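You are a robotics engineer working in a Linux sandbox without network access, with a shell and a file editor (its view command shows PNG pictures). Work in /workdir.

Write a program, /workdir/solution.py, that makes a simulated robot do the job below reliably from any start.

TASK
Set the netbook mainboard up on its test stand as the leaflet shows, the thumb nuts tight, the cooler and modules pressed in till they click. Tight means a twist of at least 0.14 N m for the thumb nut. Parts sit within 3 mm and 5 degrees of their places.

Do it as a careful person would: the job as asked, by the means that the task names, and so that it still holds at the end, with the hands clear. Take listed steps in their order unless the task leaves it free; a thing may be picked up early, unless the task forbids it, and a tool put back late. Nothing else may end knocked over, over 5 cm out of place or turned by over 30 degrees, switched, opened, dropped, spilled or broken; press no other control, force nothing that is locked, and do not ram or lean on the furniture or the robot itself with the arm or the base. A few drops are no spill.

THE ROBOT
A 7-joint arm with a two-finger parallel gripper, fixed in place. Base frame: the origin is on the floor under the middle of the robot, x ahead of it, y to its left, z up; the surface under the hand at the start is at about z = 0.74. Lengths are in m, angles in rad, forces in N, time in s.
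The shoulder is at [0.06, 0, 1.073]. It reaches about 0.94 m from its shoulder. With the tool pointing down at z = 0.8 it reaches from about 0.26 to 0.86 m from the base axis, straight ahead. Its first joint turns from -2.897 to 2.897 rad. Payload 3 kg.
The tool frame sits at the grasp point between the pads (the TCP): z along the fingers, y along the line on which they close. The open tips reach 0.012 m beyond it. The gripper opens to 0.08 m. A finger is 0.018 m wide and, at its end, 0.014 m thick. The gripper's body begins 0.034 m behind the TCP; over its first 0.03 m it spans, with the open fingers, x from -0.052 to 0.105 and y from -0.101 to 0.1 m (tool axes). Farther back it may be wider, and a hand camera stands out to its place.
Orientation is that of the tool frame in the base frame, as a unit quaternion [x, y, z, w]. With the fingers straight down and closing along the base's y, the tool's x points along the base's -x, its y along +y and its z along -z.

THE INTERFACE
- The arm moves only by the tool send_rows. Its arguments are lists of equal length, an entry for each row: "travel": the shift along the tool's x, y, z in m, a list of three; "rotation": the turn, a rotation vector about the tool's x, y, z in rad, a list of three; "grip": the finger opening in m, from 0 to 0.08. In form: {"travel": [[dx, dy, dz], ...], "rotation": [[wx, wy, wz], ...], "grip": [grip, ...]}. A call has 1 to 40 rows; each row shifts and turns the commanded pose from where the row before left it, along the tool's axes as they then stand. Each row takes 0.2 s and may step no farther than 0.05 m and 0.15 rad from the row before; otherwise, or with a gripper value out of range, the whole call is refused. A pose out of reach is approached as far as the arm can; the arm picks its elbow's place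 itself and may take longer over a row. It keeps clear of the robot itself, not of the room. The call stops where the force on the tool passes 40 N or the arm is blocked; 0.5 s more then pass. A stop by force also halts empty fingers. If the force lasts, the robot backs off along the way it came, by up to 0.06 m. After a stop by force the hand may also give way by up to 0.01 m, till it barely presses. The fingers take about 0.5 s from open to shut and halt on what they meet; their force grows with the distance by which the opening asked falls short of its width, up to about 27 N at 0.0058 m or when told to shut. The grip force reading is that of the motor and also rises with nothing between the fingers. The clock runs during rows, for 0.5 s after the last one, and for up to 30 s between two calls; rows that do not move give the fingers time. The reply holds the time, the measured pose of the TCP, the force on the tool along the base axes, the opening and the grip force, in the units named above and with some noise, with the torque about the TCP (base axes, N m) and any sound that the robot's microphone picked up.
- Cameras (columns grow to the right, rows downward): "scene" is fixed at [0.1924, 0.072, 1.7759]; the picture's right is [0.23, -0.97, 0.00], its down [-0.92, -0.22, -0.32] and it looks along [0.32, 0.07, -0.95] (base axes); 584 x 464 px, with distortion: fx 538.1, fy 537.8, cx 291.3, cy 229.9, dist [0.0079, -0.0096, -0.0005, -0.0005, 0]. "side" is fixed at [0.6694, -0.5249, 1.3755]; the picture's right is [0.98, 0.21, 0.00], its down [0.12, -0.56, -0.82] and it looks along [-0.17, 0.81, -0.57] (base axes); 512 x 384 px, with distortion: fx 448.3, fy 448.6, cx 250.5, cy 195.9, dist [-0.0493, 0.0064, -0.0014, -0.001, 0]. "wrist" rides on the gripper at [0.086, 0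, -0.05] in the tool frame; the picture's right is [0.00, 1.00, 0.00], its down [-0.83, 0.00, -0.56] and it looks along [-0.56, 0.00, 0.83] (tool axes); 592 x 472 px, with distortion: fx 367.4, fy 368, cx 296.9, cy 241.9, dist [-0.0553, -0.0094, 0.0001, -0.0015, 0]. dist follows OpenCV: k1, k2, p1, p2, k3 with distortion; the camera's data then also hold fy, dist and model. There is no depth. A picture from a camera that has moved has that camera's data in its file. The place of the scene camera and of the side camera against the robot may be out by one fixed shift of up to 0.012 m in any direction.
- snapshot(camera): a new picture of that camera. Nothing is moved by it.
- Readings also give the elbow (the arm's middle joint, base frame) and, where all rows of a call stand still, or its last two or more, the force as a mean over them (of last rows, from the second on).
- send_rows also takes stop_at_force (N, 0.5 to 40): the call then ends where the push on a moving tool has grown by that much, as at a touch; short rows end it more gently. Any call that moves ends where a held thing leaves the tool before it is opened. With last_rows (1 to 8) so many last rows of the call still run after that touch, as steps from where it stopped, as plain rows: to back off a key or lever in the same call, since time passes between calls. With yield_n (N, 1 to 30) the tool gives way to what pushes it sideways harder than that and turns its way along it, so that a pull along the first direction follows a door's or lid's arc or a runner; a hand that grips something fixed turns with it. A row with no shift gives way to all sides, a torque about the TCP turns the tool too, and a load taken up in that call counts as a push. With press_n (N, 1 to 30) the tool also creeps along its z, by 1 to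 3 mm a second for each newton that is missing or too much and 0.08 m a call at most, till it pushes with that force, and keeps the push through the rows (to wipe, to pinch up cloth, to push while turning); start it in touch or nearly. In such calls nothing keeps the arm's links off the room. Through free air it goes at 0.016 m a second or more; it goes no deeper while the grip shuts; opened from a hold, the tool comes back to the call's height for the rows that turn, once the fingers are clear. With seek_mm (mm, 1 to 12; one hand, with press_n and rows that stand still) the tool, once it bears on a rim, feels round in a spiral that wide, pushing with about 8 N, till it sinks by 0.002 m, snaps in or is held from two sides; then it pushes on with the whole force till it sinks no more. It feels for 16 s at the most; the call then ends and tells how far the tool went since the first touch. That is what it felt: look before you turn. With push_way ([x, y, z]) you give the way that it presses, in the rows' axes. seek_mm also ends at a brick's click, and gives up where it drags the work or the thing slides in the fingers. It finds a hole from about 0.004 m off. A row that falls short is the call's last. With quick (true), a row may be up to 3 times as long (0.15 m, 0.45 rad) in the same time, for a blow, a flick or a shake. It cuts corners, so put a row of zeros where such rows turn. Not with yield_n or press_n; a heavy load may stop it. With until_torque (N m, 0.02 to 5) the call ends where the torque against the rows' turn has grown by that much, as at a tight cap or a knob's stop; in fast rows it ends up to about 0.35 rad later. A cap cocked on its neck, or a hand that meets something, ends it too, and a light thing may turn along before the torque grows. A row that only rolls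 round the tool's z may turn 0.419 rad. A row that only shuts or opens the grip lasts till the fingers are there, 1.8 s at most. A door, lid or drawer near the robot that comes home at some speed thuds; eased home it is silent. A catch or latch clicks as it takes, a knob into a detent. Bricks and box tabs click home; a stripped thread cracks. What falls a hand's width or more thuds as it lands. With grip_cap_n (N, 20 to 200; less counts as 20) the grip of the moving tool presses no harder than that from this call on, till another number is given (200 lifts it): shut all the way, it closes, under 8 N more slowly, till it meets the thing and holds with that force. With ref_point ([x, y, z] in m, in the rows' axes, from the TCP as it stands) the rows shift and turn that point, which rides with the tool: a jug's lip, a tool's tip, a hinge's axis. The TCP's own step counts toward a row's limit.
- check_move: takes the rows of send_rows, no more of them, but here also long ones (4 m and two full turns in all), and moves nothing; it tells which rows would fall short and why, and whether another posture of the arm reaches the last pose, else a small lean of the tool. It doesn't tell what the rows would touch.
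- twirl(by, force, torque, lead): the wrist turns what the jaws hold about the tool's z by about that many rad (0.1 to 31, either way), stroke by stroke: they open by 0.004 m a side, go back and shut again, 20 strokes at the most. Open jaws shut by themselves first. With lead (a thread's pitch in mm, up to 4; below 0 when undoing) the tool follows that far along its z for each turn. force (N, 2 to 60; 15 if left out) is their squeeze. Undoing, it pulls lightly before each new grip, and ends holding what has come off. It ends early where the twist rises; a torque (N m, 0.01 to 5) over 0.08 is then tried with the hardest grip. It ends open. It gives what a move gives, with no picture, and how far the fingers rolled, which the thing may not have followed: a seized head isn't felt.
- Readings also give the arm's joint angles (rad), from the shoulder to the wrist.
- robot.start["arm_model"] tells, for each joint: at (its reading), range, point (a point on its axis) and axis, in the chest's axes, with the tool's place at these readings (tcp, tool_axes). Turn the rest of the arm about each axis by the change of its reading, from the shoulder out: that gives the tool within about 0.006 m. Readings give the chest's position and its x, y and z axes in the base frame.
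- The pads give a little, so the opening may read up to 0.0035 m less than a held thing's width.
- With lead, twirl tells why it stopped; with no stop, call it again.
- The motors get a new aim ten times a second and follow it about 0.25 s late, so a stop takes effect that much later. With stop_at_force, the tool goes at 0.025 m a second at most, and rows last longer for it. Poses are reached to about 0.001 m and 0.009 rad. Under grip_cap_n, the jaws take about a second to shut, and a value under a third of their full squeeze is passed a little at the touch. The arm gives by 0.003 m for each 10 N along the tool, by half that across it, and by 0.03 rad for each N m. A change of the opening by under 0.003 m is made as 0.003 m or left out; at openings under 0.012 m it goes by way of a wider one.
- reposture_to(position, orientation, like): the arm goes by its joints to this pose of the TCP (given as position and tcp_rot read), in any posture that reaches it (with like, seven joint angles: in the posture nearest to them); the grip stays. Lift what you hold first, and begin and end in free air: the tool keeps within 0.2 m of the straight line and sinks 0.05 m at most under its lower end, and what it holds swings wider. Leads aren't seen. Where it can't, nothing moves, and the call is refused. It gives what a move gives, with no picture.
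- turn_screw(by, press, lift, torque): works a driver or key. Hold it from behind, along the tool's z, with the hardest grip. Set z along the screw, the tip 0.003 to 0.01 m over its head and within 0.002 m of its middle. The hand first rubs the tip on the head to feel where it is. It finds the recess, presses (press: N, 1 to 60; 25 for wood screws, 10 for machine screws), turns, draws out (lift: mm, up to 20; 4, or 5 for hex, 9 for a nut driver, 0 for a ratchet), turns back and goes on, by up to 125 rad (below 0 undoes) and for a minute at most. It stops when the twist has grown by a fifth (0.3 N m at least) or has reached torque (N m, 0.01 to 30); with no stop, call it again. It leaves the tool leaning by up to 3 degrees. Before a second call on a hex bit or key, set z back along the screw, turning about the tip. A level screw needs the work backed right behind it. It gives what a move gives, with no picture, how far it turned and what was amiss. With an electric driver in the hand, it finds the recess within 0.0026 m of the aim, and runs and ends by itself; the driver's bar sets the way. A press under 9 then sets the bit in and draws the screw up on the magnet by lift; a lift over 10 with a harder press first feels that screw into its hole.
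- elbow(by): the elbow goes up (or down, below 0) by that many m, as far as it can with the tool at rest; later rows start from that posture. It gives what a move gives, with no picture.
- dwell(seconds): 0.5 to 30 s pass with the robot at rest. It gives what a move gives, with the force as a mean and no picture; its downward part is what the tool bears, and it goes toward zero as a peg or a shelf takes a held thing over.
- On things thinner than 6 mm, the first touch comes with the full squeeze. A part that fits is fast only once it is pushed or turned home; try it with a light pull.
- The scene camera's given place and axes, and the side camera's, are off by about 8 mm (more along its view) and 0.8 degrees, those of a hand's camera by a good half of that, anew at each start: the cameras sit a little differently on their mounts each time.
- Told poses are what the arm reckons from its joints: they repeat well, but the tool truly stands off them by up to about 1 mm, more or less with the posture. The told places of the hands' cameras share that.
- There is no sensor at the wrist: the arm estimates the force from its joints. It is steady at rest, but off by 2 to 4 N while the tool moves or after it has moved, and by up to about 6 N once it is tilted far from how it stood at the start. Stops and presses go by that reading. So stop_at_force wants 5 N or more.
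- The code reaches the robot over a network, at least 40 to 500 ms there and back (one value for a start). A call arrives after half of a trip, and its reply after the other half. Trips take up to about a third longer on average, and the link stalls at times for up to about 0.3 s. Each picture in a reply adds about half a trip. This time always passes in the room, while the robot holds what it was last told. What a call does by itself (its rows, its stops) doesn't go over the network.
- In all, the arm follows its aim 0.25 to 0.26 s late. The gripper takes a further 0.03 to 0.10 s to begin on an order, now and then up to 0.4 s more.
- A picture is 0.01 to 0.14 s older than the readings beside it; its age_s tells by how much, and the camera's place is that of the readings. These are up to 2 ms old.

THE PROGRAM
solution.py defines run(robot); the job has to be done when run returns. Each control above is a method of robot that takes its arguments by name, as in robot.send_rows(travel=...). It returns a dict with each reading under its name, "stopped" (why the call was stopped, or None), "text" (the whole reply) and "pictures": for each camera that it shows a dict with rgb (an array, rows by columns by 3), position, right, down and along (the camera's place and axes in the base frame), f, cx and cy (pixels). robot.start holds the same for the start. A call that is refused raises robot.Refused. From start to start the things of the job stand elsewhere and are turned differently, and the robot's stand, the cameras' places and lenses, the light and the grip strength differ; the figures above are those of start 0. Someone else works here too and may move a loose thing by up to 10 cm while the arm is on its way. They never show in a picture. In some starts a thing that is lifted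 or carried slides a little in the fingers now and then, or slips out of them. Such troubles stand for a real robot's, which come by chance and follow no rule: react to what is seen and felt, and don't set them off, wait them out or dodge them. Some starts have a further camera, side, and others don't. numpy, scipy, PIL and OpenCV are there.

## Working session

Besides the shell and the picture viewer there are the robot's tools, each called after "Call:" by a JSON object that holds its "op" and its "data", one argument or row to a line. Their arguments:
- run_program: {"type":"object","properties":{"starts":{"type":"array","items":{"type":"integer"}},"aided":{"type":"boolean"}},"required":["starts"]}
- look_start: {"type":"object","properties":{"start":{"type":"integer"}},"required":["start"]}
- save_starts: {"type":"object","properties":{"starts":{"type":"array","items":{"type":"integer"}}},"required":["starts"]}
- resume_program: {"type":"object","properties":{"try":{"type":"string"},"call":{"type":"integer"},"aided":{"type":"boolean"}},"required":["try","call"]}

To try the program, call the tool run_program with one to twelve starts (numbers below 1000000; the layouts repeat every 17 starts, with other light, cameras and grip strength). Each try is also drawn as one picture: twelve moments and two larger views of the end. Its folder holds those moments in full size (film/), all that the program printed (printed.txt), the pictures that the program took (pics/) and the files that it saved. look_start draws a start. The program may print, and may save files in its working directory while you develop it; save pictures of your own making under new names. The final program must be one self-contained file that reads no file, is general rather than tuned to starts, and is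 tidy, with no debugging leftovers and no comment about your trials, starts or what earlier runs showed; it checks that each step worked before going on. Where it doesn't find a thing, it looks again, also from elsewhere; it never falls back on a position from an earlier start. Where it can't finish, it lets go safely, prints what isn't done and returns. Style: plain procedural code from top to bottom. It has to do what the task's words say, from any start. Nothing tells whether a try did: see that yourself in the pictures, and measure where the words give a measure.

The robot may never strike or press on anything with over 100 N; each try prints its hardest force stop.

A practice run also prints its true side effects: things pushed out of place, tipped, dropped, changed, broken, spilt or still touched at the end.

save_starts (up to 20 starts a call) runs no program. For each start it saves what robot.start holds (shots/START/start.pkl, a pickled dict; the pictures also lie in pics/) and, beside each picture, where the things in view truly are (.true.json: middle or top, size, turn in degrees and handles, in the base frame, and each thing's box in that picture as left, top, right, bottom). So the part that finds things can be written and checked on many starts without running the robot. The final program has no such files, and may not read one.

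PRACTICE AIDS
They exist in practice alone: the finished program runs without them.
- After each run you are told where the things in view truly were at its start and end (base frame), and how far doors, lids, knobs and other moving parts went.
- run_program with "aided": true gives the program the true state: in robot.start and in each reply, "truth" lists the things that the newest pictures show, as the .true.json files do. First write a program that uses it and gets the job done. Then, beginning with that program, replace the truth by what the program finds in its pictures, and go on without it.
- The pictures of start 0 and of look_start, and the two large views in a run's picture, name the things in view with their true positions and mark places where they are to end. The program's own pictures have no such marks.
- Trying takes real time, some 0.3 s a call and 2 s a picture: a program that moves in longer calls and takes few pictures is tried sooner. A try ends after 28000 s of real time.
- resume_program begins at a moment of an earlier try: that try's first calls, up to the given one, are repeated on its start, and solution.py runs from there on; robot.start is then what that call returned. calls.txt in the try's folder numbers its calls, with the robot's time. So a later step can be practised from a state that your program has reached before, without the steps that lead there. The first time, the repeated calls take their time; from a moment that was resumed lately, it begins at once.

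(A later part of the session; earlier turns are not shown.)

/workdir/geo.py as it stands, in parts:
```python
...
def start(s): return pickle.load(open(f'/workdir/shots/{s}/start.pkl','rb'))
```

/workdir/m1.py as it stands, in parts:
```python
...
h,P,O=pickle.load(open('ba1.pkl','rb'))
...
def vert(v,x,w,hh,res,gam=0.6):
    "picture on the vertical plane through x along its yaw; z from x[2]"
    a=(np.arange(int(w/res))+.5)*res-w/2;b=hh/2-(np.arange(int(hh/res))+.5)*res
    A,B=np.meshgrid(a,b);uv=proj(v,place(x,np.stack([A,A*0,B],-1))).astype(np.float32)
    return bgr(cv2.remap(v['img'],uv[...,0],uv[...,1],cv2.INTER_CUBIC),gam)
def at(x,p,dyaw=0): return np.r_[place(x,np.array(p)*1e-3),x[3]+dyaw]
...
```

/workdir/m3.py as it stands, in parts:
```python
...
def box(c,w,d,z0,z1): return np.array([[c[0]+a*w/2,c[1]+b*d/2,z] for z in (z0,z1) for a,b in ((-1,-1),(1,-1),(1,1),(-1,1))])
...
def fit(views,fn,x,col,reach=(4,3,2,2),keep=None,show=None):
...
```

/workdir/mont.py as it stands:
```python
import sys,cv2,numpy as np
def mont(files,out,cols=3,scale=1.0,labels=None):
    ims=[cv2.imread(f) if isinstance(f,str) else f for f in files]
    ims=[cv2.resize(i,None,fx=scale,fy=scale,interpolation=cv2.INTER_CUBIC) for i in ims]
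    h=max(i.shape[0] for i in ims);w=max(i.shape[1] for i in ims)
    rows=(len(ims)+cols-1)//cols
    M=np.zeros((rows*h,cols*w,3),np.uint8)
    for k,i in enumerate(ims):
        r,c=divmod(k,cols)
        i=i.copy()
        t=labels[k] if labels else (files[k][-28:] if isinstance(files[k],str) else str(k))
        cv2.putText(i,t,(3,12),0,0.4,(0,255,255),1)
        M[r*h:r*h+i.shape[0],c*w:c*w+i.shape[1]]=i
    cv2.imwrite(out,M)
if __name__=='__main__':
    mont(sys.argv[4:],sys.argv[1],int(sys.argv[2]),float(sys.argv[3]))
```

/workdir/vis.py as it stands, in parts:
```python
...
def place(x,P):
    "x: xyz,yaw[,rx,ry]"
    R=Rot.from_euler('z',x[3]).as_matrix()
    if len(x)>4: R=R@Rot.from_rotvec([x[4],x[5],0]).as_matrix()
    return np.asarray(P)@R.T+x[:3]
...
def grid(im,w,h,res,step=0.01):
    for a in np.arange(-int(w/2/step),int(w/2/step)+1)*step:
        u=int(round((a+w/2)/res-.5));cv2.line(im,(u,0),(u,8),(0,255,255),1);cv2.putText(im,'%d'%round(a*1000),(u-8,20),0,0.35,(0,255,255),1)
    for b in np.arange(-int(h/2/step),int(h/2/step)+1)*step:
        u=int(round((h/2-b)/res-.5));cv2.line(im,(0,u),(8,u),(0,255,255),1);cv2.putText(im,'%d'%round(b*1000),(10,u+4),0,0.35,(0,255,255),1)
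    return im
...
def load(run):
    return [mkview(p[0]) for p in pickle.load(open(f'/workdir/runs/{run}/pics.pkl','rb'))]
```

View /workdir/tmp/a.png

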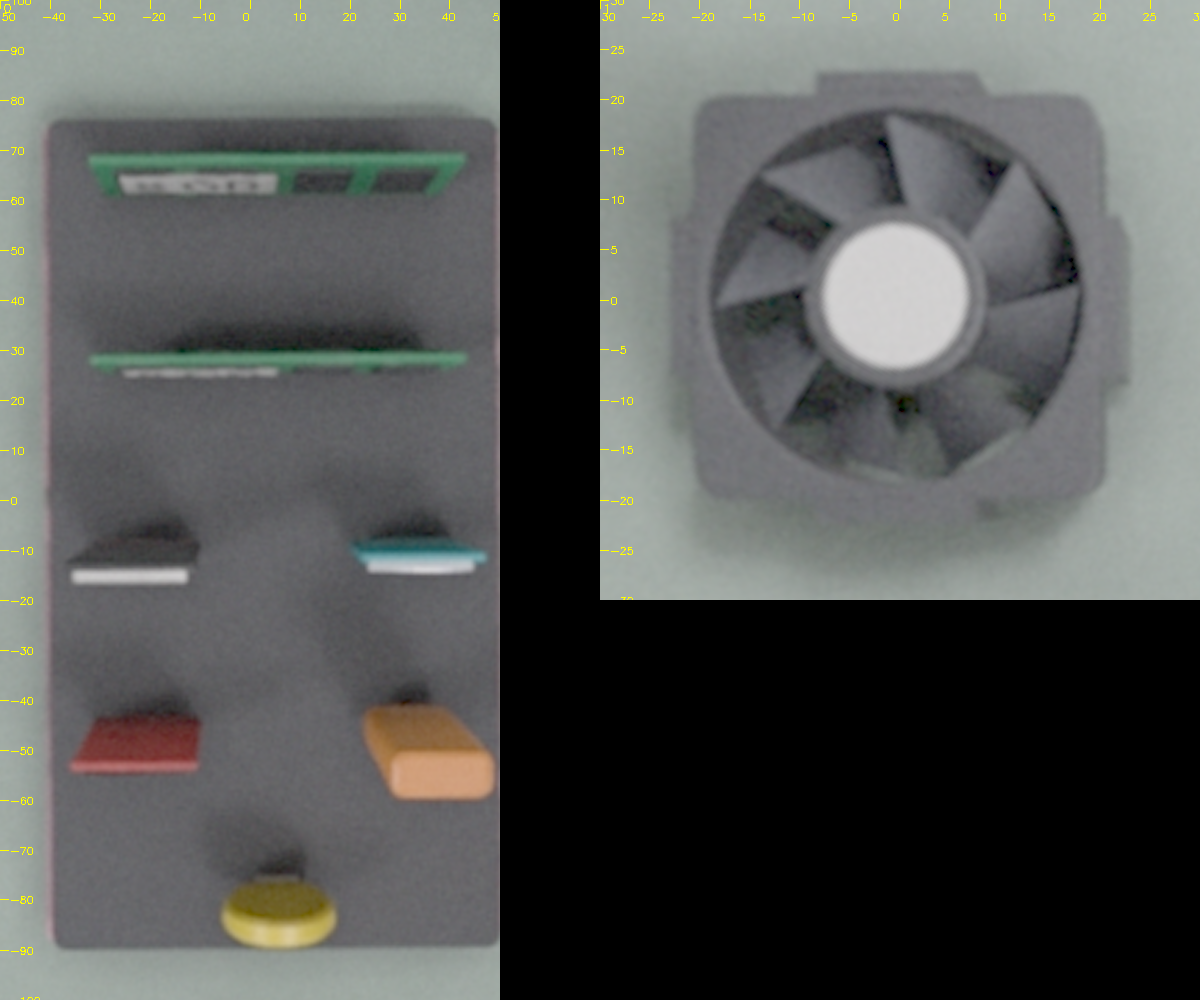

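```bash
cd /workdir
cat > m4.py <<'E'
from m3 import *
np.set_printoptions(precision=2)
R=W[7:13]
xr=np.array([0.6,0.15,0.74,np.radians(-36)]);xr=at(xr,(4.5,-7,0))
x,e=fit(R,lambda x:place(np.r_[x[:2]*1e-3,0.7402,np.radians(x[2])],box((0,0),x[3],x[4],0,x[5])*1e-3),(*xr[:2]*1e3,-36,90,166,10),(0,-1,0),reach=(8,6,4,3,2,2));print(x,e)
xr=np.r_[x[:2]*1e-3,0.7402,np.radians(x[2])]
def lean(Q,c,a): return (Q-[0,0,4])@Rot.from_euler('x',a,degrees=True).as_matrix().T+[c[0],c[1],4]
def disc(r,t,z):
    a=np.arange(32)*np.pi/16;return np.vstack([np.c_[r*np.cos(a),a*0+s*t/2,z+r*np.sin(a)] for s in (-1,1)])
sh=[]
for name,x,col in (('m1',(0,69,68,1.2,34,3),(-1,1,-.3)),('m2',(0,33,68,1.2,34,3),(-1,1,-.3)),('radio',(26,-4,22,1.2,34,3),(-1,.5,.5)),('red',(-26,-39,22,1.2,38,3),(1,-.5,-.5))):
    print(name,*fit(R,lambda x:place(xr,lean(box((0,0),x[2],x[3],11,x[4]),x,x[5])*1e-3),x,col,reach=(6,4,3,2,2),keep=lambda P,T:P[:,2]>0.754))
print('stick',*fit(R,lambda x:place(xr,lean(box((0,0),x[2],x[3],x[6],x[4]),x,x[5])*1e-3),(26,-39,16,7,50,3,16),(1,0,-1),reach=(8,6,4,3,2,2)))
print('cell',*fit(R,lambda x:place(xr,lean(disc(x[2],x[3],x[4]),x,x[5])*1e-3),(0,-70,10,4,24,3),(1,1,-2),reach=(8,6,4,3,2,2)))
ims=[]
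for vi,p,dy in ((9,(-26,-6,25),0),(9,(-26,-41,25),0),(9,(26,-43,25),0),(11,(26,-36,25),0),(11,(0,-68,25),0),(12,(0,-68,25),0)):
    ims.append(grid(vert(W[vi],at(xr,p,dy),0.032,0.06,0.0001),0.032,0.06,0.0001,0.005))
mont(ims,'tmp/a.png',6,1)
print(xr*[1e3,1e3,1e3,57.3])
E
python3 m4.py
```

```text
[600.04 141.68 -35.69  91.78 169.48   9.37] 0.07415682489332717
m1 [-0.07 69.19 67.08  1.51 33.64  1.08] 0.05197604920235514
m2 [ 0.07 33.8  67.12  2.16 33.64  2.65] 0.05077277107569395
radio [26.03 -2.41 22.19  1.12 34.36  1.93] 0.05620202975709408
red [-25.93 -38.11  22.11   1.19  38.41   2.48] 0.06315059881935853
stick [ 25.95 -37.9   15.9    6.77  50.05   0.04  15.21] 0.27248945781568057
cell [  0.09 -72.31  10.17   4.01  22.2   -0.92] 0.27302143969453113
[600.04 141.68 740.2  -35.7 ]
```

View /workdir/tmp/a.png

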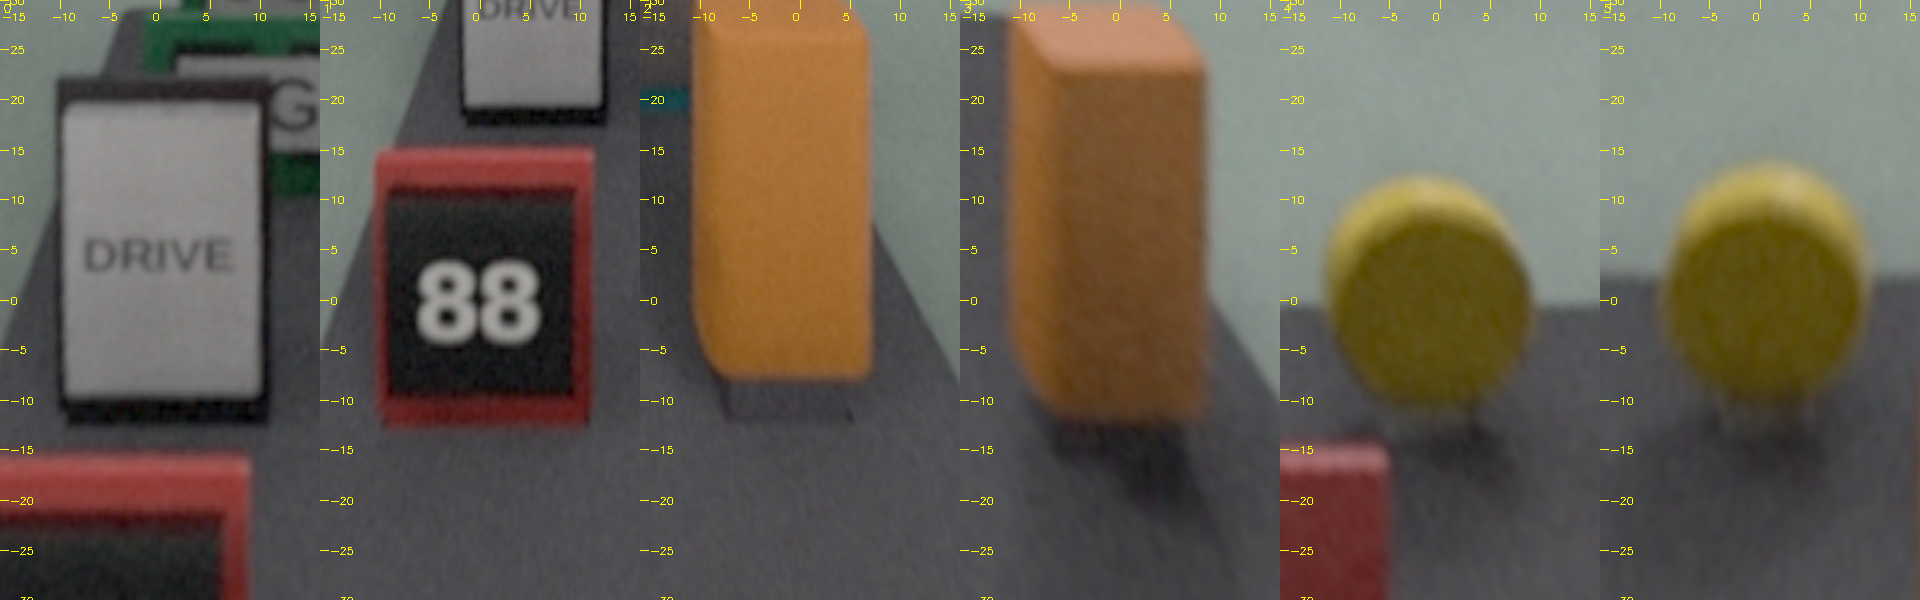

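```bash
cd /workdir
python3 -c "
import cv2
from mont import mont
import glob
f=sorted(glob.glob('runs/006_start0/film/*'));print([(x[-10:],cv2.imread(x).shape) for x in f][:3])
mont([f[i] for i in (1,3,4,6,8,11)],'tmp/a.png',3,1)"
```

```text
[('/00_0s.png', (400, 640, 3)), ('01_11s.png', (400, 640, 3)), ('02_17s.png', (400, 640, 3))]
```

View /workdir/tmp/a.png

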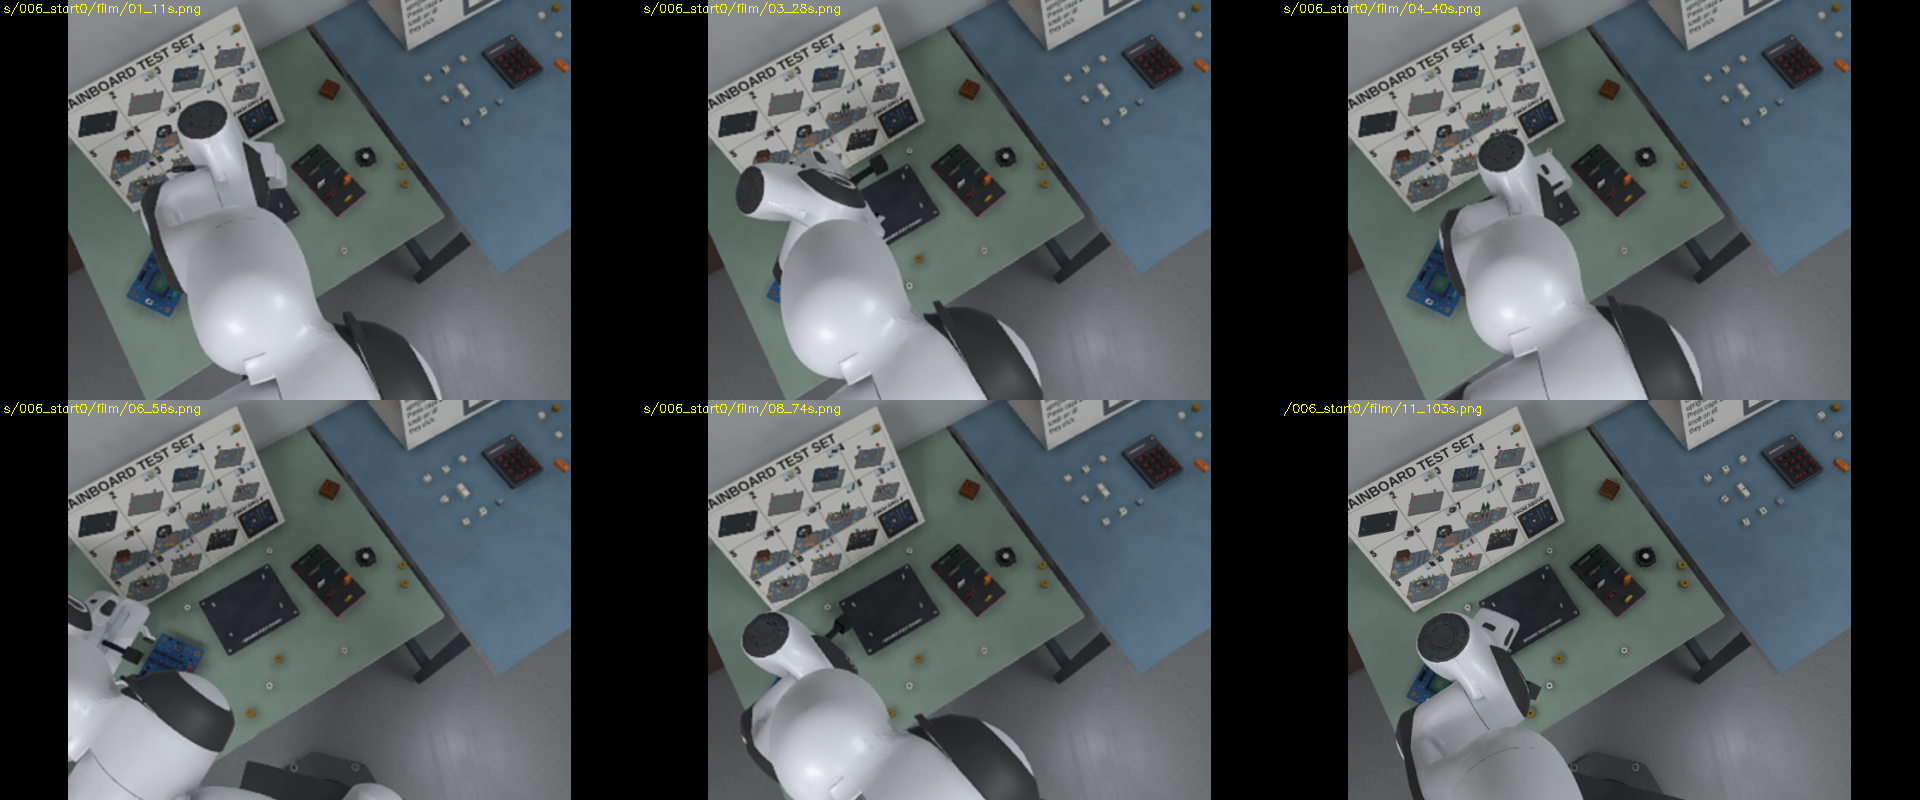

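```bash
cd /workdir; cat > base.py <<'E'
import numpy as np, cv2, pickle
from scipy.spatial.transform import Rotation as Rot
np.set_printoptions(precision=1,suppress=True,linewidth=200)
class S: pass
def note(r):
    S.r=r; S.p=np.array(r['position'],float); S.R=Rot.from_quat(r['tcp_rot']).as_matrix(); return r
def down(yaw,tilt=0.0):
    return (Rot.from_euler('z',yaw)*Rot.from_euler('y',np.pi-tilt)).as_matrix()
def go(p,R=None,grip=None,step=0.04,rstep=0.14,**kw):
    R=S.R if R is None else R
    if grip is not None: S.g=grip
    d=np.array(p)-S.p; w=Rot.from_matrix(S.R.T@R).as_rotvec()
    n=int(max(1,np.ceil(np.linalg.norm(d)/step),np.ceil(np.linalg.norm(w)/rstep)))
    tr=[list((S.R@Rot.from_rotvec(w*k/n).as_matrix()).T@d/n) for k in range(n)]
    return note(S.robot.send_rows(travel=tr,rotation=[list(w/n)]*n,grip=[S.g]*n,**kw))
def to(p,yaw,tilt=0,grip=None,fine=1):
    cur=np.arctan2(-S.R[0,1],S.R[1,1]); q=S.r['joint angles']; cur+=2*np.pi*round((q[0]+q[2]-q[6]-cur)/2/np.pi)
    n=int(np.ceil(abs(yaw-cur)/2.0)) or 1;p0=S.p.copy()
    for k in range(1,n+1): go(p0+(np.array(p)-p0)*k/n,down(cur+(yaw-cur)*k/n,tilt),grip)
    for k in range(fine): go(p,down(yaw,tilt))
def still(n=3,grip=None,**kw):
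    if grip is not None: S.g=grip
    return note(S.robot.send_rows(travel=[[0,0,0]]*n,rotation=[[0,0,0]]*n,grip=[S.g]*n,**kw))
def dz(d,step=0.04,**kw): return go(S.p+[0,0,d],step=step,**kw)
def show(tag,ref=(0,0,0)):
    r=S.r;extra=[l for l in r['text'].split('\n') if not l.startswith(('t:','position','tcp_rot','ft_','finger_','joint','elbow','chest','truth'))]
    print(tag,'t%.0f'%r['t'],(S.p-ref)*1e3,'F',r['ft_force'],'M',r['ft_torque'],'gap %.1f'%(r['finger_gap']*1e3),r['finger_force'],*extra)
def snap(c='wrist'):
    r=S.robot.snapshot(camera=c); S.sr=r
    S.pics.append((r['pictures'][c],S.p.copy(),S.R.copy()))
    return r['pictures'][c]
def init(robot):
    S.robot=robot; note(robot.start); S.g=robot.start['finger_gap']; S.g=min(0.08,S.g); S.pics=[]
def dump(): pickle.dump(S.pics,open('pics.pkl','wb'))
def place(x,P): return Rot.from_euler('z',x[3]).apply(np.array(P)*1e-3)+x[:3]
XS=np.array([0.4881,0.3043,0.748,-0.7855]);XB=np.array([0.2965,0.4359,0.764,-0.1845]);XR=np.array([0.60004,0.14168,0.74,np.radians(-35.7)])
XM=np.r_[place(XS,(0,5,14)),XS[3]]
E
cat base.py > solution.py; cat >> solution.py <<'E'
def run(robot):
    init(robot)
    Y=XS[3]+np.pi/2
    for (x,y),c in zip(((0.4554,0.4424),(0.3244,0.2102),(0.439,0.067),(0.639,0.295)),((-66,47),(-66,-37),(66,-37),(66,47))):
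        to([x,y,0.83],Y,grip=0.03); go([x,y,0.77]); go([x,y,0.754]); show('at',(x,y,0.74)); still(1,0.0); show('shut',(x,y,0.74)); dz(0.08); snap()
        t=place(XS,(*c,0)); to(t+[0,0,0.08],Y); go(t+[0,0,0.038]);go(t+[0,0,0.038]); show('over',t); snap()
        go(t+[0,0,0.012],step=0.002,stop_at_force=6); show('down',t); still(1,0.02); dz(0.06); snap()
    g=place(XB,(17,0,0)); to(g+[0,0,0.08],XB[3]+np.pi/2,grip=0.048); go(g+[0,0,0.025]);go(g+[0,0,0.025]); go(g+[0,0,0.011],step=0.002,stop_at_force=6); show('board',g); dz(0.001); snap(); still(1,0.0); show('shut',g); snap(); dz(0.05,0.01); snap(); still(5); show('lift',g)
    t=place(XM,(17,0,0)); to(t+[0,0,0.05],Y); go(t+[0,0,0.024]);go(t+[0,0,0.024]); snap(); show('over',t); go(t+[0,0,0.010],step=0.001,stop_at_force=6); show('down',t); snap(); still(1,0.047); dz(0.1); snap()
    dump()
E
```

```text
(no output)
```

Call:
{"op": "run_program", "data": {
  "starts": [0]
}}

```text
start 0: the program ran to its end; ended at 88 s after 86 calls; force stops 1, the hardest at 68 N; side effects: none; picture: runs/007_start0/film.png
truly, at the start (base frame, m): nylon spacer middle [0.455, 0.442, 0.746], turned -36.0 degrees; nylon spacer middle [0.324, 0.21, 0.746], turned -6.0 degrees; nylon spacer middle [0.439, 0.067, 0.746], turned -104.0 degrees; nylon spacer middle [0.639, 0.295, 0.746], turned -164.0 degrees; netbook mainboard middle [0.296, 0.436, 0.769], turned -11.0 degrees; thumb nut middle [0.387, 0.205, 0.746], turned 34.0 degrees; thumb nut middle [0.675, -0.025, 0.746], turned -30.0 degrees; thumb nut middle [0.258, 0.234, 0.746], turned -161.0 degrees; thumb nut middle [0.63, -0.039, 0.746], turned 70.0 degrees; copper heat sink middle [0.839, 0.192, 0.751], turned 75.0 degrees; clip-on fan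 middle [0.676, 0.065, 0.747], turned -149.0 degrees; memory module middle [0.64, 0.198, 0.759], turned -126.0 degrees; memory module middle [0.619, 0.168, 0.759], turned -126.0 degrees; drive card middle [0.577, 0.153, 0.765], turned -36.0 degrees; radio card middle [0.619, 0.123, 0.759], turned -36.0 degrees; fault code display middle [0.556, 0.124, 0.761], turned -36.0 degrees
truly, at the end (base frame, m): nylon spacer middle [0.475, 0.384, 0.754], turned -36.0 degrees; nylon spacer middle [0.415, 0.325, 0.754], turned -8.0 degrees; nylon spacer middle [0.509, 0.231, 0.754], turned -103.0 degrees; nylon spacer middle [0.568, 0.291, 0.754], turned -165.0 degrees; netbook mainboard middle [0.492, 0.308, 0.767], turned -45.0 degrees; thumb nut middle [0.387, 0.205, 0.746], turned 34.0 degrees; thumb nut middle [0.675, -0.025, 0.746], turned -30.0 degrees; thumb nut middle [0.258, 0.234, 0.746], turned -161.0 degrees; thumb nut middle [0.63, -0.039, 0.746], turned 70.0 degrees; copper heat sink middle [0.839, 0.192, 0.751], turned 75.0 degrees; clip-on fan middle [0.676, 0.065, 0.747], turned -149.0 degrees; memory module middle [0.64, 0.198, 0.759], turned -126.0 degrees; memory module middle [0.619, 0.168, 0.759], turned -126.0 degrees; drive card middle [0.577, 0.153, 0.765], turned -36.0 degrees; radio card middle [0.619, 0.123, 0.759], turned -36.0 degrees; fault code display middle [0.556, 0.124, 0.761], turned -36.0 degrees
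shut t21 [-0.7  0.6 13.8] F [-1.2, 0.7, 1.2] M [0.03, -0.29, -0.05] gap 12.2 27.2 mean force: [-1.21, 0.76, 1.44] stops so far: 1, the hardest at 68 N
over t27 [ 0.   0.2 37.7] F [-1.0, 0.3, 1.0] M [0.09, -0.12, 0.07] gap 12.2 26.9 stops so far: 1, the hardest at 68 N
down t28 [ 0.3  0.7 32.7] F [-0.2, 0.5, -0.1] M [0.12, 0.02, 0.1] gap 12.2 26.9 stops so far: 1, the hardest at 68 N stopped in row 5: the force on the tool changed by as much as was asked; the commanded pose now lies on the row's line, as far along as the tool got
at t36 [-0.3  0.3 13.9] F [-0.7, 0.9, 1.1] M [-0.06, -0.19, 0.04] gap 30.2 0.0 stops so far: 1, the hardest at 68 N
shut t37 [-0.1  0.3 13.5] F [-0.2, 0.5, 0.7] M [-0.02, -0.14, 0.05] gap 11.9 26.6 mean force: [-0.1, 0.47, 0.72] stops so far: 1, the hardest at 68 N
over t42 [-0.6  0.3 38.4] F [-0.9, 0.6, 1.7] M [-0.07, -0.32, -0.07] gap 11.9 26.3 stops so far: 1, the hardest at 68 N
down t45 [ 0.2  0.7 12.9] F [-1.2, 0.7, 5.9] M [0.05, -0.24, 0.03] gap 11.9 27.3 stops so far: 1, the hardest at 68 N
at t52 [ 0.5 -0.5 14.1] F [-1.5, 0.7, -0.1] M [0.09, -0.42, -0.03] gap 30.0 0.0 stops so far: 1, the hardest at 68 N
shut t52 [ 0.2 -0.5 13.9] F [-1.7, 0.7, 0.2] M [0.1, -0.44, -0.03] gap 11.9 27.0 mean force: [-1.66, 0.7, 0.17] stops so far: 1, the hardest at 68 N
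over t57 [-0.3 -0.6 38.5] F [-0.3, 0.1, 0.9] M [-0.01, -0.15, -0.12] gap 11.9 26.6 stops so far: 1, the hardest at 68 N
down t61 [ 0.1 -0.4 13.3] F [-0.4, 0.8, 1.0] M [-0.07, -0.33, -0.15] gap 11.9 26.7 stops so far: 1, the hardest at 68 N stopped in row 14: the force on the tool changed by as much as was asked; the commanded pose now lies on the row's line, as far along as the tool got
board t70 [-0.   0.5 13.5] F [-0.8, -0.7, 6.1] M [0.08, 0.01, 0.14] gap 47.9 0.2 stops so far: 1, the hardest at 68 N
shut t72 [ 0.6  0.2 14. ] F [0.1, 0.4, 2.5] M [0.06, 0.0, 0.1] gap 41.2 26.9 mean force: [-0.83, 0.3, 3.68] stops so far: 1, the hardest at 68 N
lift t76 [-0.4  0.1 62.3] F [-0.8, 0.4, -3.2] M [-0.14, -0.39, -0.19] gap 41.2 26.7 mean force: [-0.87, 0.47, -3.26] stops so far: 1, the hardest at 68 N
over t82 [-0.2 -0.1 23.6] F [-0.4, 0.3, 0.3] M [0.06, -0.32, 0.01] gap 41.2 26.8 stops so far: 1, the hardest at 68 N
down t85 [ 0.2  0.5 13.7] F [-1.4, -0.1, 3.0] M [-0.14, -0.24, 0.04] gap 41.2 27.2 stops so far: 1, the hardest at 68 N stopped in row 13: the force on the tool changed by as much as was asked; the commanded pose now lies on the row's line, as far along as the tool got
```

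```bash
cd /workdir; head -5 runs/007_start0/printed.txt; head -20 runs/007_start0/calls.txt | tr '\n' ';'; python3 -c "
import cv2,pickle,numpy as np
from mont import mont
P=pickle.load(open('runs/007_start0/pics.pkl','rb'))
def g(i,gam=0.6): return (255*(P[i][0]['rgb'][:,:,::-1]/255.)**gam).astype(np.uint8)
mont([g(i)[232:,170:430] for i in (0,1,2,3,4,5)],'tmp/b.png',6,1.2)
mont([g(i) for i in (13,14,15)],'tmp/c.png',3,1.05)
b=cv2.imread('tmp/b.png');c=cv2.imread('tmp/c.png');cv2.imwrite('tmp/a.png',np.vstack([b[:,:1860],c[:,:1860]]))
"
```

```text
at t5 [-0.1 -0.2 20.2] F [-0.9, 0.3, 4.3] M [-0.23, -0.17, 0.02] gap 30.0 0.1 stops so far: 1, the hardest at 68 N stopped in row 1: the force on the tool passed its limit at 68 N (the readings are from after the stop); the commanded pose is now the measured one
shut t6 [-0.1 -0.2 20. ] F [0.0, 0.4, 1.2] M [-0.05, -0.2, 0.04] gap 11.8 26.7 mean force: [-0.21, 0.56, 1.97] stops so far: 1, the hardest at 68 N
over t11 [-0.6 -0.2 38.7] F [-1.7, 1.2, 0.6] M [-0.13, -0.35, -0.05] gap 11.8 26.8 stops so far: 1, the hardest at 68 N
down t14 [ 0.7 -0.6 19.6] F [0.0, 0.4, 2.2] M [-0.2, -0.13, 0.04] gap 11.6 26.7 stops so far: 1, the hardest at 68 N stopped in row 12: the force on the tool changed by as much as was asked; the commanded pose now lies on the row's line, as far along as the tool got
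at t20 [-0.6  0.6 13.9] F [-1.2, 0.7, 1.6] M [0.03, -0.29, -0.04] gap 29.5 0.2 stops so far: 1, the hardest at 68 N
1 2.4 s send_rows;2 3.2 s send_rows;3 4.1 s send_rows;4 5.1 s send_rows;5 6.1 s send_rows;6 7.1 s send_rows;7 7.2 s snapshot;8 8.2 s send_rows;9 9.0 s send_rows;10 10.0 s send_rows;11 10.8 s send_rows;12 10.9 s snapshot;13 13.8 s send_rows;14 14.8 s send_rows;15 15.8 s send_rows;16 15.9 s snapshot;17 17.7 s send_rows;18 18.5 s send_rows;19 19.5 s send_rows;20 20.3 s send_rows;
```

View /workdir/tmp/a.png

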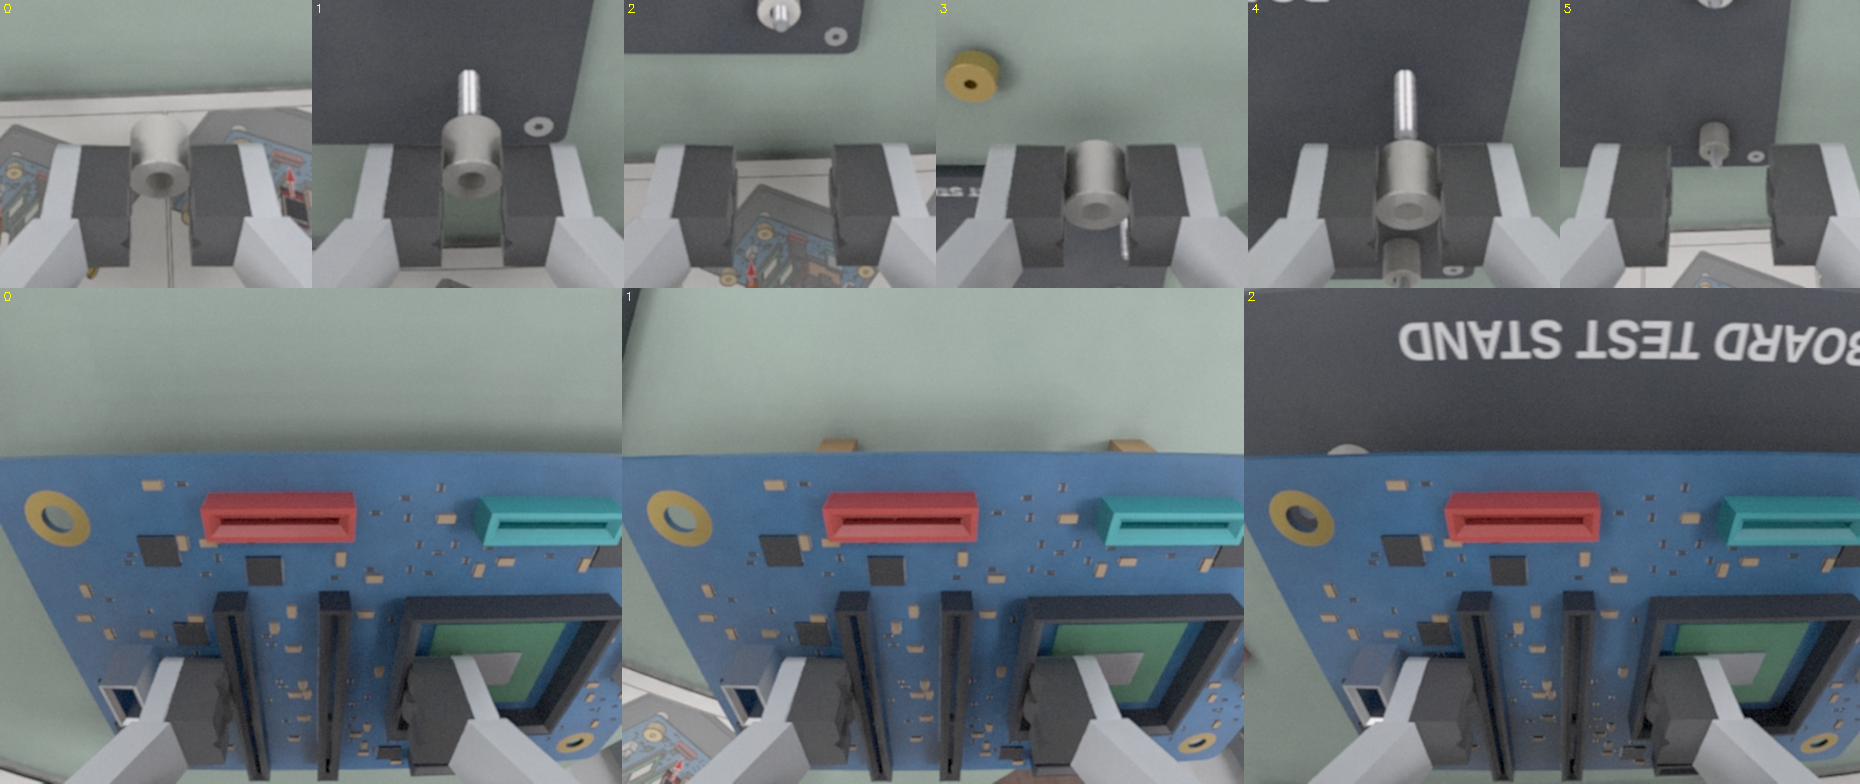

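```bash
cd /workdir
cat base.py > solution.py; cat >> solution.py <<'E'
def run(robot):
    init(robot)
    Y=XS[3]+np.pi/2
    for (x,y),c in zip(((0.3872,0.2052),(0.258,0.234)),((-66,-42),(66,-42))):
        to([x,y,0.86],Y,grip=0.03,fine=0)
        for z in (0.79,0.775,0.765,0.7585): go([x,y,z],down(Y)); show('at',(x,y,0.74))
        still(1,0.0); show('shut',(x,y,0.74)); dz(0.08); snap()
        t=place(XM,(*c,0)); to(t+[0,0,0.08],Y,fine=0)
        for z in (0.05,0.035,0.029): go(t+[0,0,z],down(Y)); show('over',t)
        snap()
        go(t+[0,0,0.018],step=0.001,stop_at_force=6); show('down',t); snap()
        for k in range(4):
            r=note(robot.twirl(by=31,force=15,torque=0.2,lead=0.8)); show('twirl',t); print(r['joint angles']); snap()
            if r['stopped']: break
        S.g=0.03; dz(0.06); snap()
    dump()
E
```

```text
(no output)
```

Call:
{"op": "resume_program", "data": {
  "try": "007_start0",
  "call": 86
}}

```text
start 0: the program ran to its end; ended at 433 s after 44 calls; force stops 1, the hardest at 68 N; side effects: none; picture: runs/008_start0/film.png
truly, at the start (base frame, m): nylon spacer middle [0.455, 0.442, 0.746], turned -36.0 degrees; nylon spacer middle [0.324, 0.21, 0.746], turned -6.0 degrees; nylon spacer middle [0.439, 0.067, 0.746], turned -104.0 degrees; nylon spacer middle [0.639, 0.295, 0.746], turned -164.0 degrees; netbook mainboard middle [0.296, 0.436, 0.769], turned -11.0 degrees; thumb nut middle [0.387, 0.205, 0.746], turned 34.0 degrees; thumb nut middle [0.675, -0.025, 0.746], turned -30.0 degrees; thumb nut middle [0.258, 0.234, 0.746], turned -161.0 degrees; thumb nut middle [0.63, -0.039, 0.746], turned 70.0 degrees; copper heat sink middle [0.839, 0.192, 0.751], turned 75.0 degrees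; clip-on fan middle [0.676, 0.065, 0.747], turned -149.0 degrees; memory module middle [0.64, 0.198, 0.759], turned -126.0 degrees; memory module middle [0.619, 0.168, 0.759], turned -126.0 degrees; drive card middle [0.577, 0.153, 0.765], turned -36.0 degrees; radio card middle [0.619, 0.123, 0.759], turned -36.0 degrees; fault code display middle [0.556, 0.124, 0.761], turned -36.0 degrees
truly, at the end (base frame, m): nylon spacer middle [0.475, 0.384, 0.754], turned -36.0 degrees; nylon spacer middle [0.415, 0.325, 0.754], turned -8.0 degrees; nylon spacer middle [0.509, 0.231, 0.754], turned -103.0 degrees; nylon spacer middle [0.568, 0.291, 0.754], turned -165.0 degrees; netbook mainboard middle [0.492, 0.308, 0.767], turned -45.0 degrees; thumb nut middle [0.415, 0.325, 0.768], turned 47.0 degrees; thumb nut middle [0.675, -0.025, 0.746], turned -30.0 degrees; thumb nut middle [0.508, 0.231, 0.768], turned -160.0 degrees; thumb nut middle [0.63, -0.039, 0.746], turned 70.0 degrees; copper heat sink middle [0.839, 0.192, 0.751], turned 75.0 degrees; clip-on fan middle [0.676, 0.065, 0.747], turned -149.0 degrees; memory module middle [0.64, 0.198, 0.759], turned -126.0 degrees; memory module middle [0.619, 0.168, 0.759], turned -126.0 degrees; drive card middle [0.577, 0.153, 0.765], turned -36.0 degrees; radio card middle [0.619, 0.123, 0.759], turned -36.0 degrees; fault code display middle [0.556, 0.124, 0.761], turned -36.0 degrees
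0.1] M [0.07, -0.03, 0.02] gap 30.5 0.0 mean force: [-0.79, 0.32, 0.12] stops so far: 1, the hardest at 68 N fingers rolled: 21.468 strokes: 8
[1.421, 0.504, -0.583, 2.382, 0.723, 0.433, 2.073]
twirl t252 [-0.3 -0.8 20.1] F [-0.6, 1.2, -0.2] M [-0.16, -0.43, -0.01] gap 29.3 0.0 mean force: [-0.69, 1.2, -0.24] stops so far: 1, the hardest at 68 N fingers rolled: 16.406 strokes: 9 stopped: the twist at the wrist rose to the torque asked for
[0.424, 0.422, 0.262, 2.428, -0.312, 0.318, -0.483]
at t256 [-0.2  1.5 50.8] F [-1.0, 1.5, 2.4] M [-0.1, -0.31, -0.07] gap 29.3 0.0 stops so far: 1, the hardest at 68 N
at t257 [ 0.1 -0.2 35.1] F [-0.2, 0.9, 1.2] M [0.0, -0.29, 0.1] gap 29.3 0.2 stops so far: 1, the hardest at 68 N
at t258 [ 0.1 -0.2 24.6] F [-0.1, 0.4, 2.2] M [0.09, -0.29, 0.0] gap 29.3 0.1 stops so far: 1, the hardest at 68 N
at t259 [-0.1  0.1 19. ] F [-0.9, 0.2, 1.4] M [0.16, -0.34, -0.05] gap 29.3 0.0 stops so far: 1, the hardest at 68 N
shut t260 [ 0.   0.  18.6] F [-1.0, 0.6, 1.4] M [0.11, -0.35, -0.06] gap 19.0 26.6 mean force: [-0.88, 0.39, 1.22] stops so far: 1, the hardest at 68 N
over t264 [ 0.2  0.6 49.9] F [-0.6, 0.3, 1.3] M [0.08, -0.37, 0.03] gap 19.0 26.4 stops so far: 1, the hardest at 68 N
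over t264 [-0.6 -0.6 35. ] F [0.3, -0.1, 0.7] M [0.15, -0.22, 0.05] gap 19.0 26.9 stops so far: 1, the hardest at 68 N
over t265 [ 0.6  0.  29.4] F [-0.2, 1.0, -0.3] M [-0.07, -0.28, 0.05] gap 19.0 26.4 stops so far: 1, the hardest at 68 N
down t268 [ 0.6  0.5 23.6] F [0.7, 1.1, 1.2] M [-0.1, -0.21, 0.02] gap 18.3 27.5 stops so far: 1, the hardest at 68 N stopped in row 9: the force on the tool changed by as much as was asked; the commanded pose now lies on the row's line, as far along as the tool got
twirl t327 [ 0.1 -0.2 21.9] F [-1.5, 0.3, 1.3] M [-0.02, -0.37, -0.14] gap 29.5 0.0 mean force: [-1.08, 0.38, 0.79] stops so far: 1, the hardest at 68 N fingers rolled: 18.5 strokes: 7
[1.026, 0.506, -0.475, 2.33, 0.599, 0.414, 2.063]
twirl t394 [-0.3 -0.6 20. ] F [-1.4, 1.6, 0.2] M [-0.08, -0.34, -0.04] gap 29.5 0.1 mean force: [-1.26, 1.27, 0.4] stops so far: 1, the hardest at 68 N fingers rolled: 18.85 strokes: 7
[1.033, 0.513, -0.48, 2.328, 0.611, 0.408, 2.07]
twirl t431 [ 0.1 -0.7 20.3] F [-0.8, 1.0, 0.1] M [0.02, -0.2, 0.02] gap 29.5 0.1 mean force: [-0.67, 0.85, -0.08] stops so far: 1, the hardest at 68 N fingers rolled: 5.62 strokes: 4 stopped: the twist at the wrist rose to the torque asked for
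[0.604, 0.445, -0.108, 2.358, 0.162, 0.339, 0.679]
```

```bash
cd /workdir; d=$(ls -d runs/* | tail -1); echo $d; sed 's/stops so far: 1, the hardest at 68 N//' $d/printed.txt | cut -c1-420
```

```text
runs/008_start0
at t90 [-0.7 -0.3 50.3] F [-0.6, 1.2, 2.0] M [-0.18, -0.2, 0.23] gap 30.2 0.0 
at t91 [ 0.7  0.  34.7] F [-1.3, 0.7, 1.7] M [0.06, -0.36, 0.07] gap 30.2 0.1 
at t92 [ 0.   0.  24.8] F [-0.7, 1.2, 1.2] M [0.06, -0.14, 0.04] gap 30.2 0.0 
at t92 [ 0.   0.2 18.2] F [-1.1, 0.4, 2.4] M [-0.03, -0.26, 0.07] gap 30.2 0.0 
shut t93 [ 0.1  0.2 18.3] F [-1.1, 0.3, 2.3] M [-0.03, -0.26, 0.08] gap 19.0 27.1 mean force: [-1.03, 0.52, 2.34] 
over t97 [-0.1 -0.3 51.3] F [-1.0, 0.6, 1.2] M [-0.04, -0.28, -0.06] gap 19.0 27.1 
over t98 [-0.3 -0.3 34.2] F [-0.9, 1.1, 1.4] M [-0.08, -0.17, -0.03] gap 19.0 26.6 
over t98 [ 0.1  0.5 29.3] F [-0.4, 1.7, 1.0] M [-0.08, -0.22, 0.04] gap 19.0 27.1 
down t101 [ 0.  -0.3 22.9] F [0.0, 1.8, 1.8] M [-0.17, -0.14, -0.03] gap 18.9 26.5  stopped in row 11: the force on the tool changed by as much as was asked; the commanded pose now lies on the row's line, as far along as the tool got
twirl t170 [ 0.   0.3 20.7] F [-0.8, -0.1, -0.1] M [0.07, -0.03, 0.02] gap 30.5 0.0 mean force: [-0.79, 0.32, 0.12]  fingers rolled: 21.468 strokes: 8
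[1.421, 0.504, -0.583, 2.382, 0.723, 0.433, 2.073]
twirl t252 [-0.3 -0.8 20.1] F [-0.6, 1.2, -0.2] M [-0.16, -0.43, -0.01] gap 29.3 0.0 mean force: [-0.69, 1.2, -0.24]  fingers rolled: 16.406 strokes: 9 stopped: the twist at the wrist rose to the torque asked for
[0.424, 0.422, 0.262, 2.428, -0.312, 0.318, -0.483]
at t256 [-0.2  1.5 50.8] F [-1.0, 1.5, 2.4] M [-0.1, -0.31, -0.07] gap 29.3 0.0 
at t257 [ 0.1 -0.2 35.1] F [-0.2, 0.9, 1.2] M [0.0, -0.29, 0.1] gap 29.3 0.2 
at t258 [ 0.1 -0.2 24.6] F [-0.1, 0.4, 2.2] M [0.09, -0.29, 0.0] gap 29.3 0.1 
at t259 [-0.1  0.1 19. ] F [-0.9, 0.2, 1.4] M [0.16, -0.34, -0.05] gap 29.3 0.0 
shut t260 [ 0.   0.  18.6] F [-1.0, 0.6, 1.4] M [0.11, -0.35, -0.06] gap 19.0 26.6 mean force: [-0.88, 0.39, 1.22] 
over t264 [ 0.2  0.6 49.9] F [-0.6, 0.3, 1.3] M [0.08, -0.37, 0.03] gap 19.0 26.4 
over t264 [-0.6 -0.6 35. ] F [0.3, -0.1, 0.7] M [0.15, -0.22, 0.05] gap 19.0 26.9 
over t265 [ 0.6  0.  29.4] F [-0.2, 1.0, -0.3] M [-0.07, -0.28, 0.05] gap 19.0 26.4 
down t268 [ 0.6  0.5 23.6] F [0.7, 1.1, 1.2] M [-0.1, -0.21, 0.02] gap 18.3 27.5  stopped in row 9: the force on the tool changed by as much as was asked; the commanded pose now lies on the row's line, as far along as the tool got
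twirl t327 [ 0.1 -0.2 21.9] F [-1.5, 0.3, 1.3] M [-0.02, -0.37, -0.14] gap 29.5 0.0 mean force: [-1.08, 0.38, 0.79]  fingers rolled: 18.5 strokes: 7
[1.026, 0.506, -0.475, 2.33, 0.599, 0.414, 2.063]
twirl t394 [-0.3 -0.6 20. ] F [-1.4, 1.6, 0.2] M [-0.08, -0.34, -0.04] gap 29.5 0.1 mean force: [-1.26, 1.27, 0.4]  fingers rolled: 18.85 strokes: 7
[1.033, 0.513, -0.48, 2.328, 0.611, 0.408, 2.07]
twirl t431 [ 0.1 -0.7 20.3] F [-0.8, 1.0, 0.1] M [0.02, -0.2, 0.02] gap 29.5 0.1 mean force: [-0.67, 0.85, -0.08]  fingers rolled: 5.62 strokes: 4 stopped: the twist at the wrist rose to the torque asked for
[0.604, 0.445, -0.108, 2.358, 0.162, 0.339, 0.679]
```

```bash
cd /workdir
cat base.py > solution.py; cat >> solution.py <<'E'
def run(robot):
    init(robot)
    Y=XS[3]+np.pi/2
    rng=np.random.default_rng(0)
    for base in ([0.5,0.3,0.86],[0.7,0.1,0.86]):
        to(base,Y,fine=2); still(10); c=S.p.copy(); R=S.R.copy()
        def mv(d,n,**kw):
            nonlocal c
            c=c+d; note(robot.send_rows(travel=[list(R.T@np.array(d)/n)]*n,rotation=[[0,0,0]]*n,grip=[S.g]*n,**kw)); return (S.p-c)*1e3
        for d,n in (([0,0,-0.02],1),([0,0,-0.01],10),([0,0,-0.005],10),([0,0,0.035],1),([0.02,0,0],1),([0,0.02,0],2),([0,0,-0.02],4)):
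            e=[mv(d,n)]
            for k in (1,1,5,10): still(k); e.append((S.p-c)*1e3)
            print('M',d,n,*e)
        for k in range(8):
            d=np.round(rng.normal(0,0.0003,3),4); p=S.p.copy(); e=mv(d,1); print('s',d*1e3,(S.p-p)*1e3,e)
        print('slow',*[mv([0,0,-0.001],1) for k in range(10)])
        print('guard',*[mv([0,0,-0.002],2,stop_at_force=8) for k in range(6)])
E
```

```text
(no output)
```

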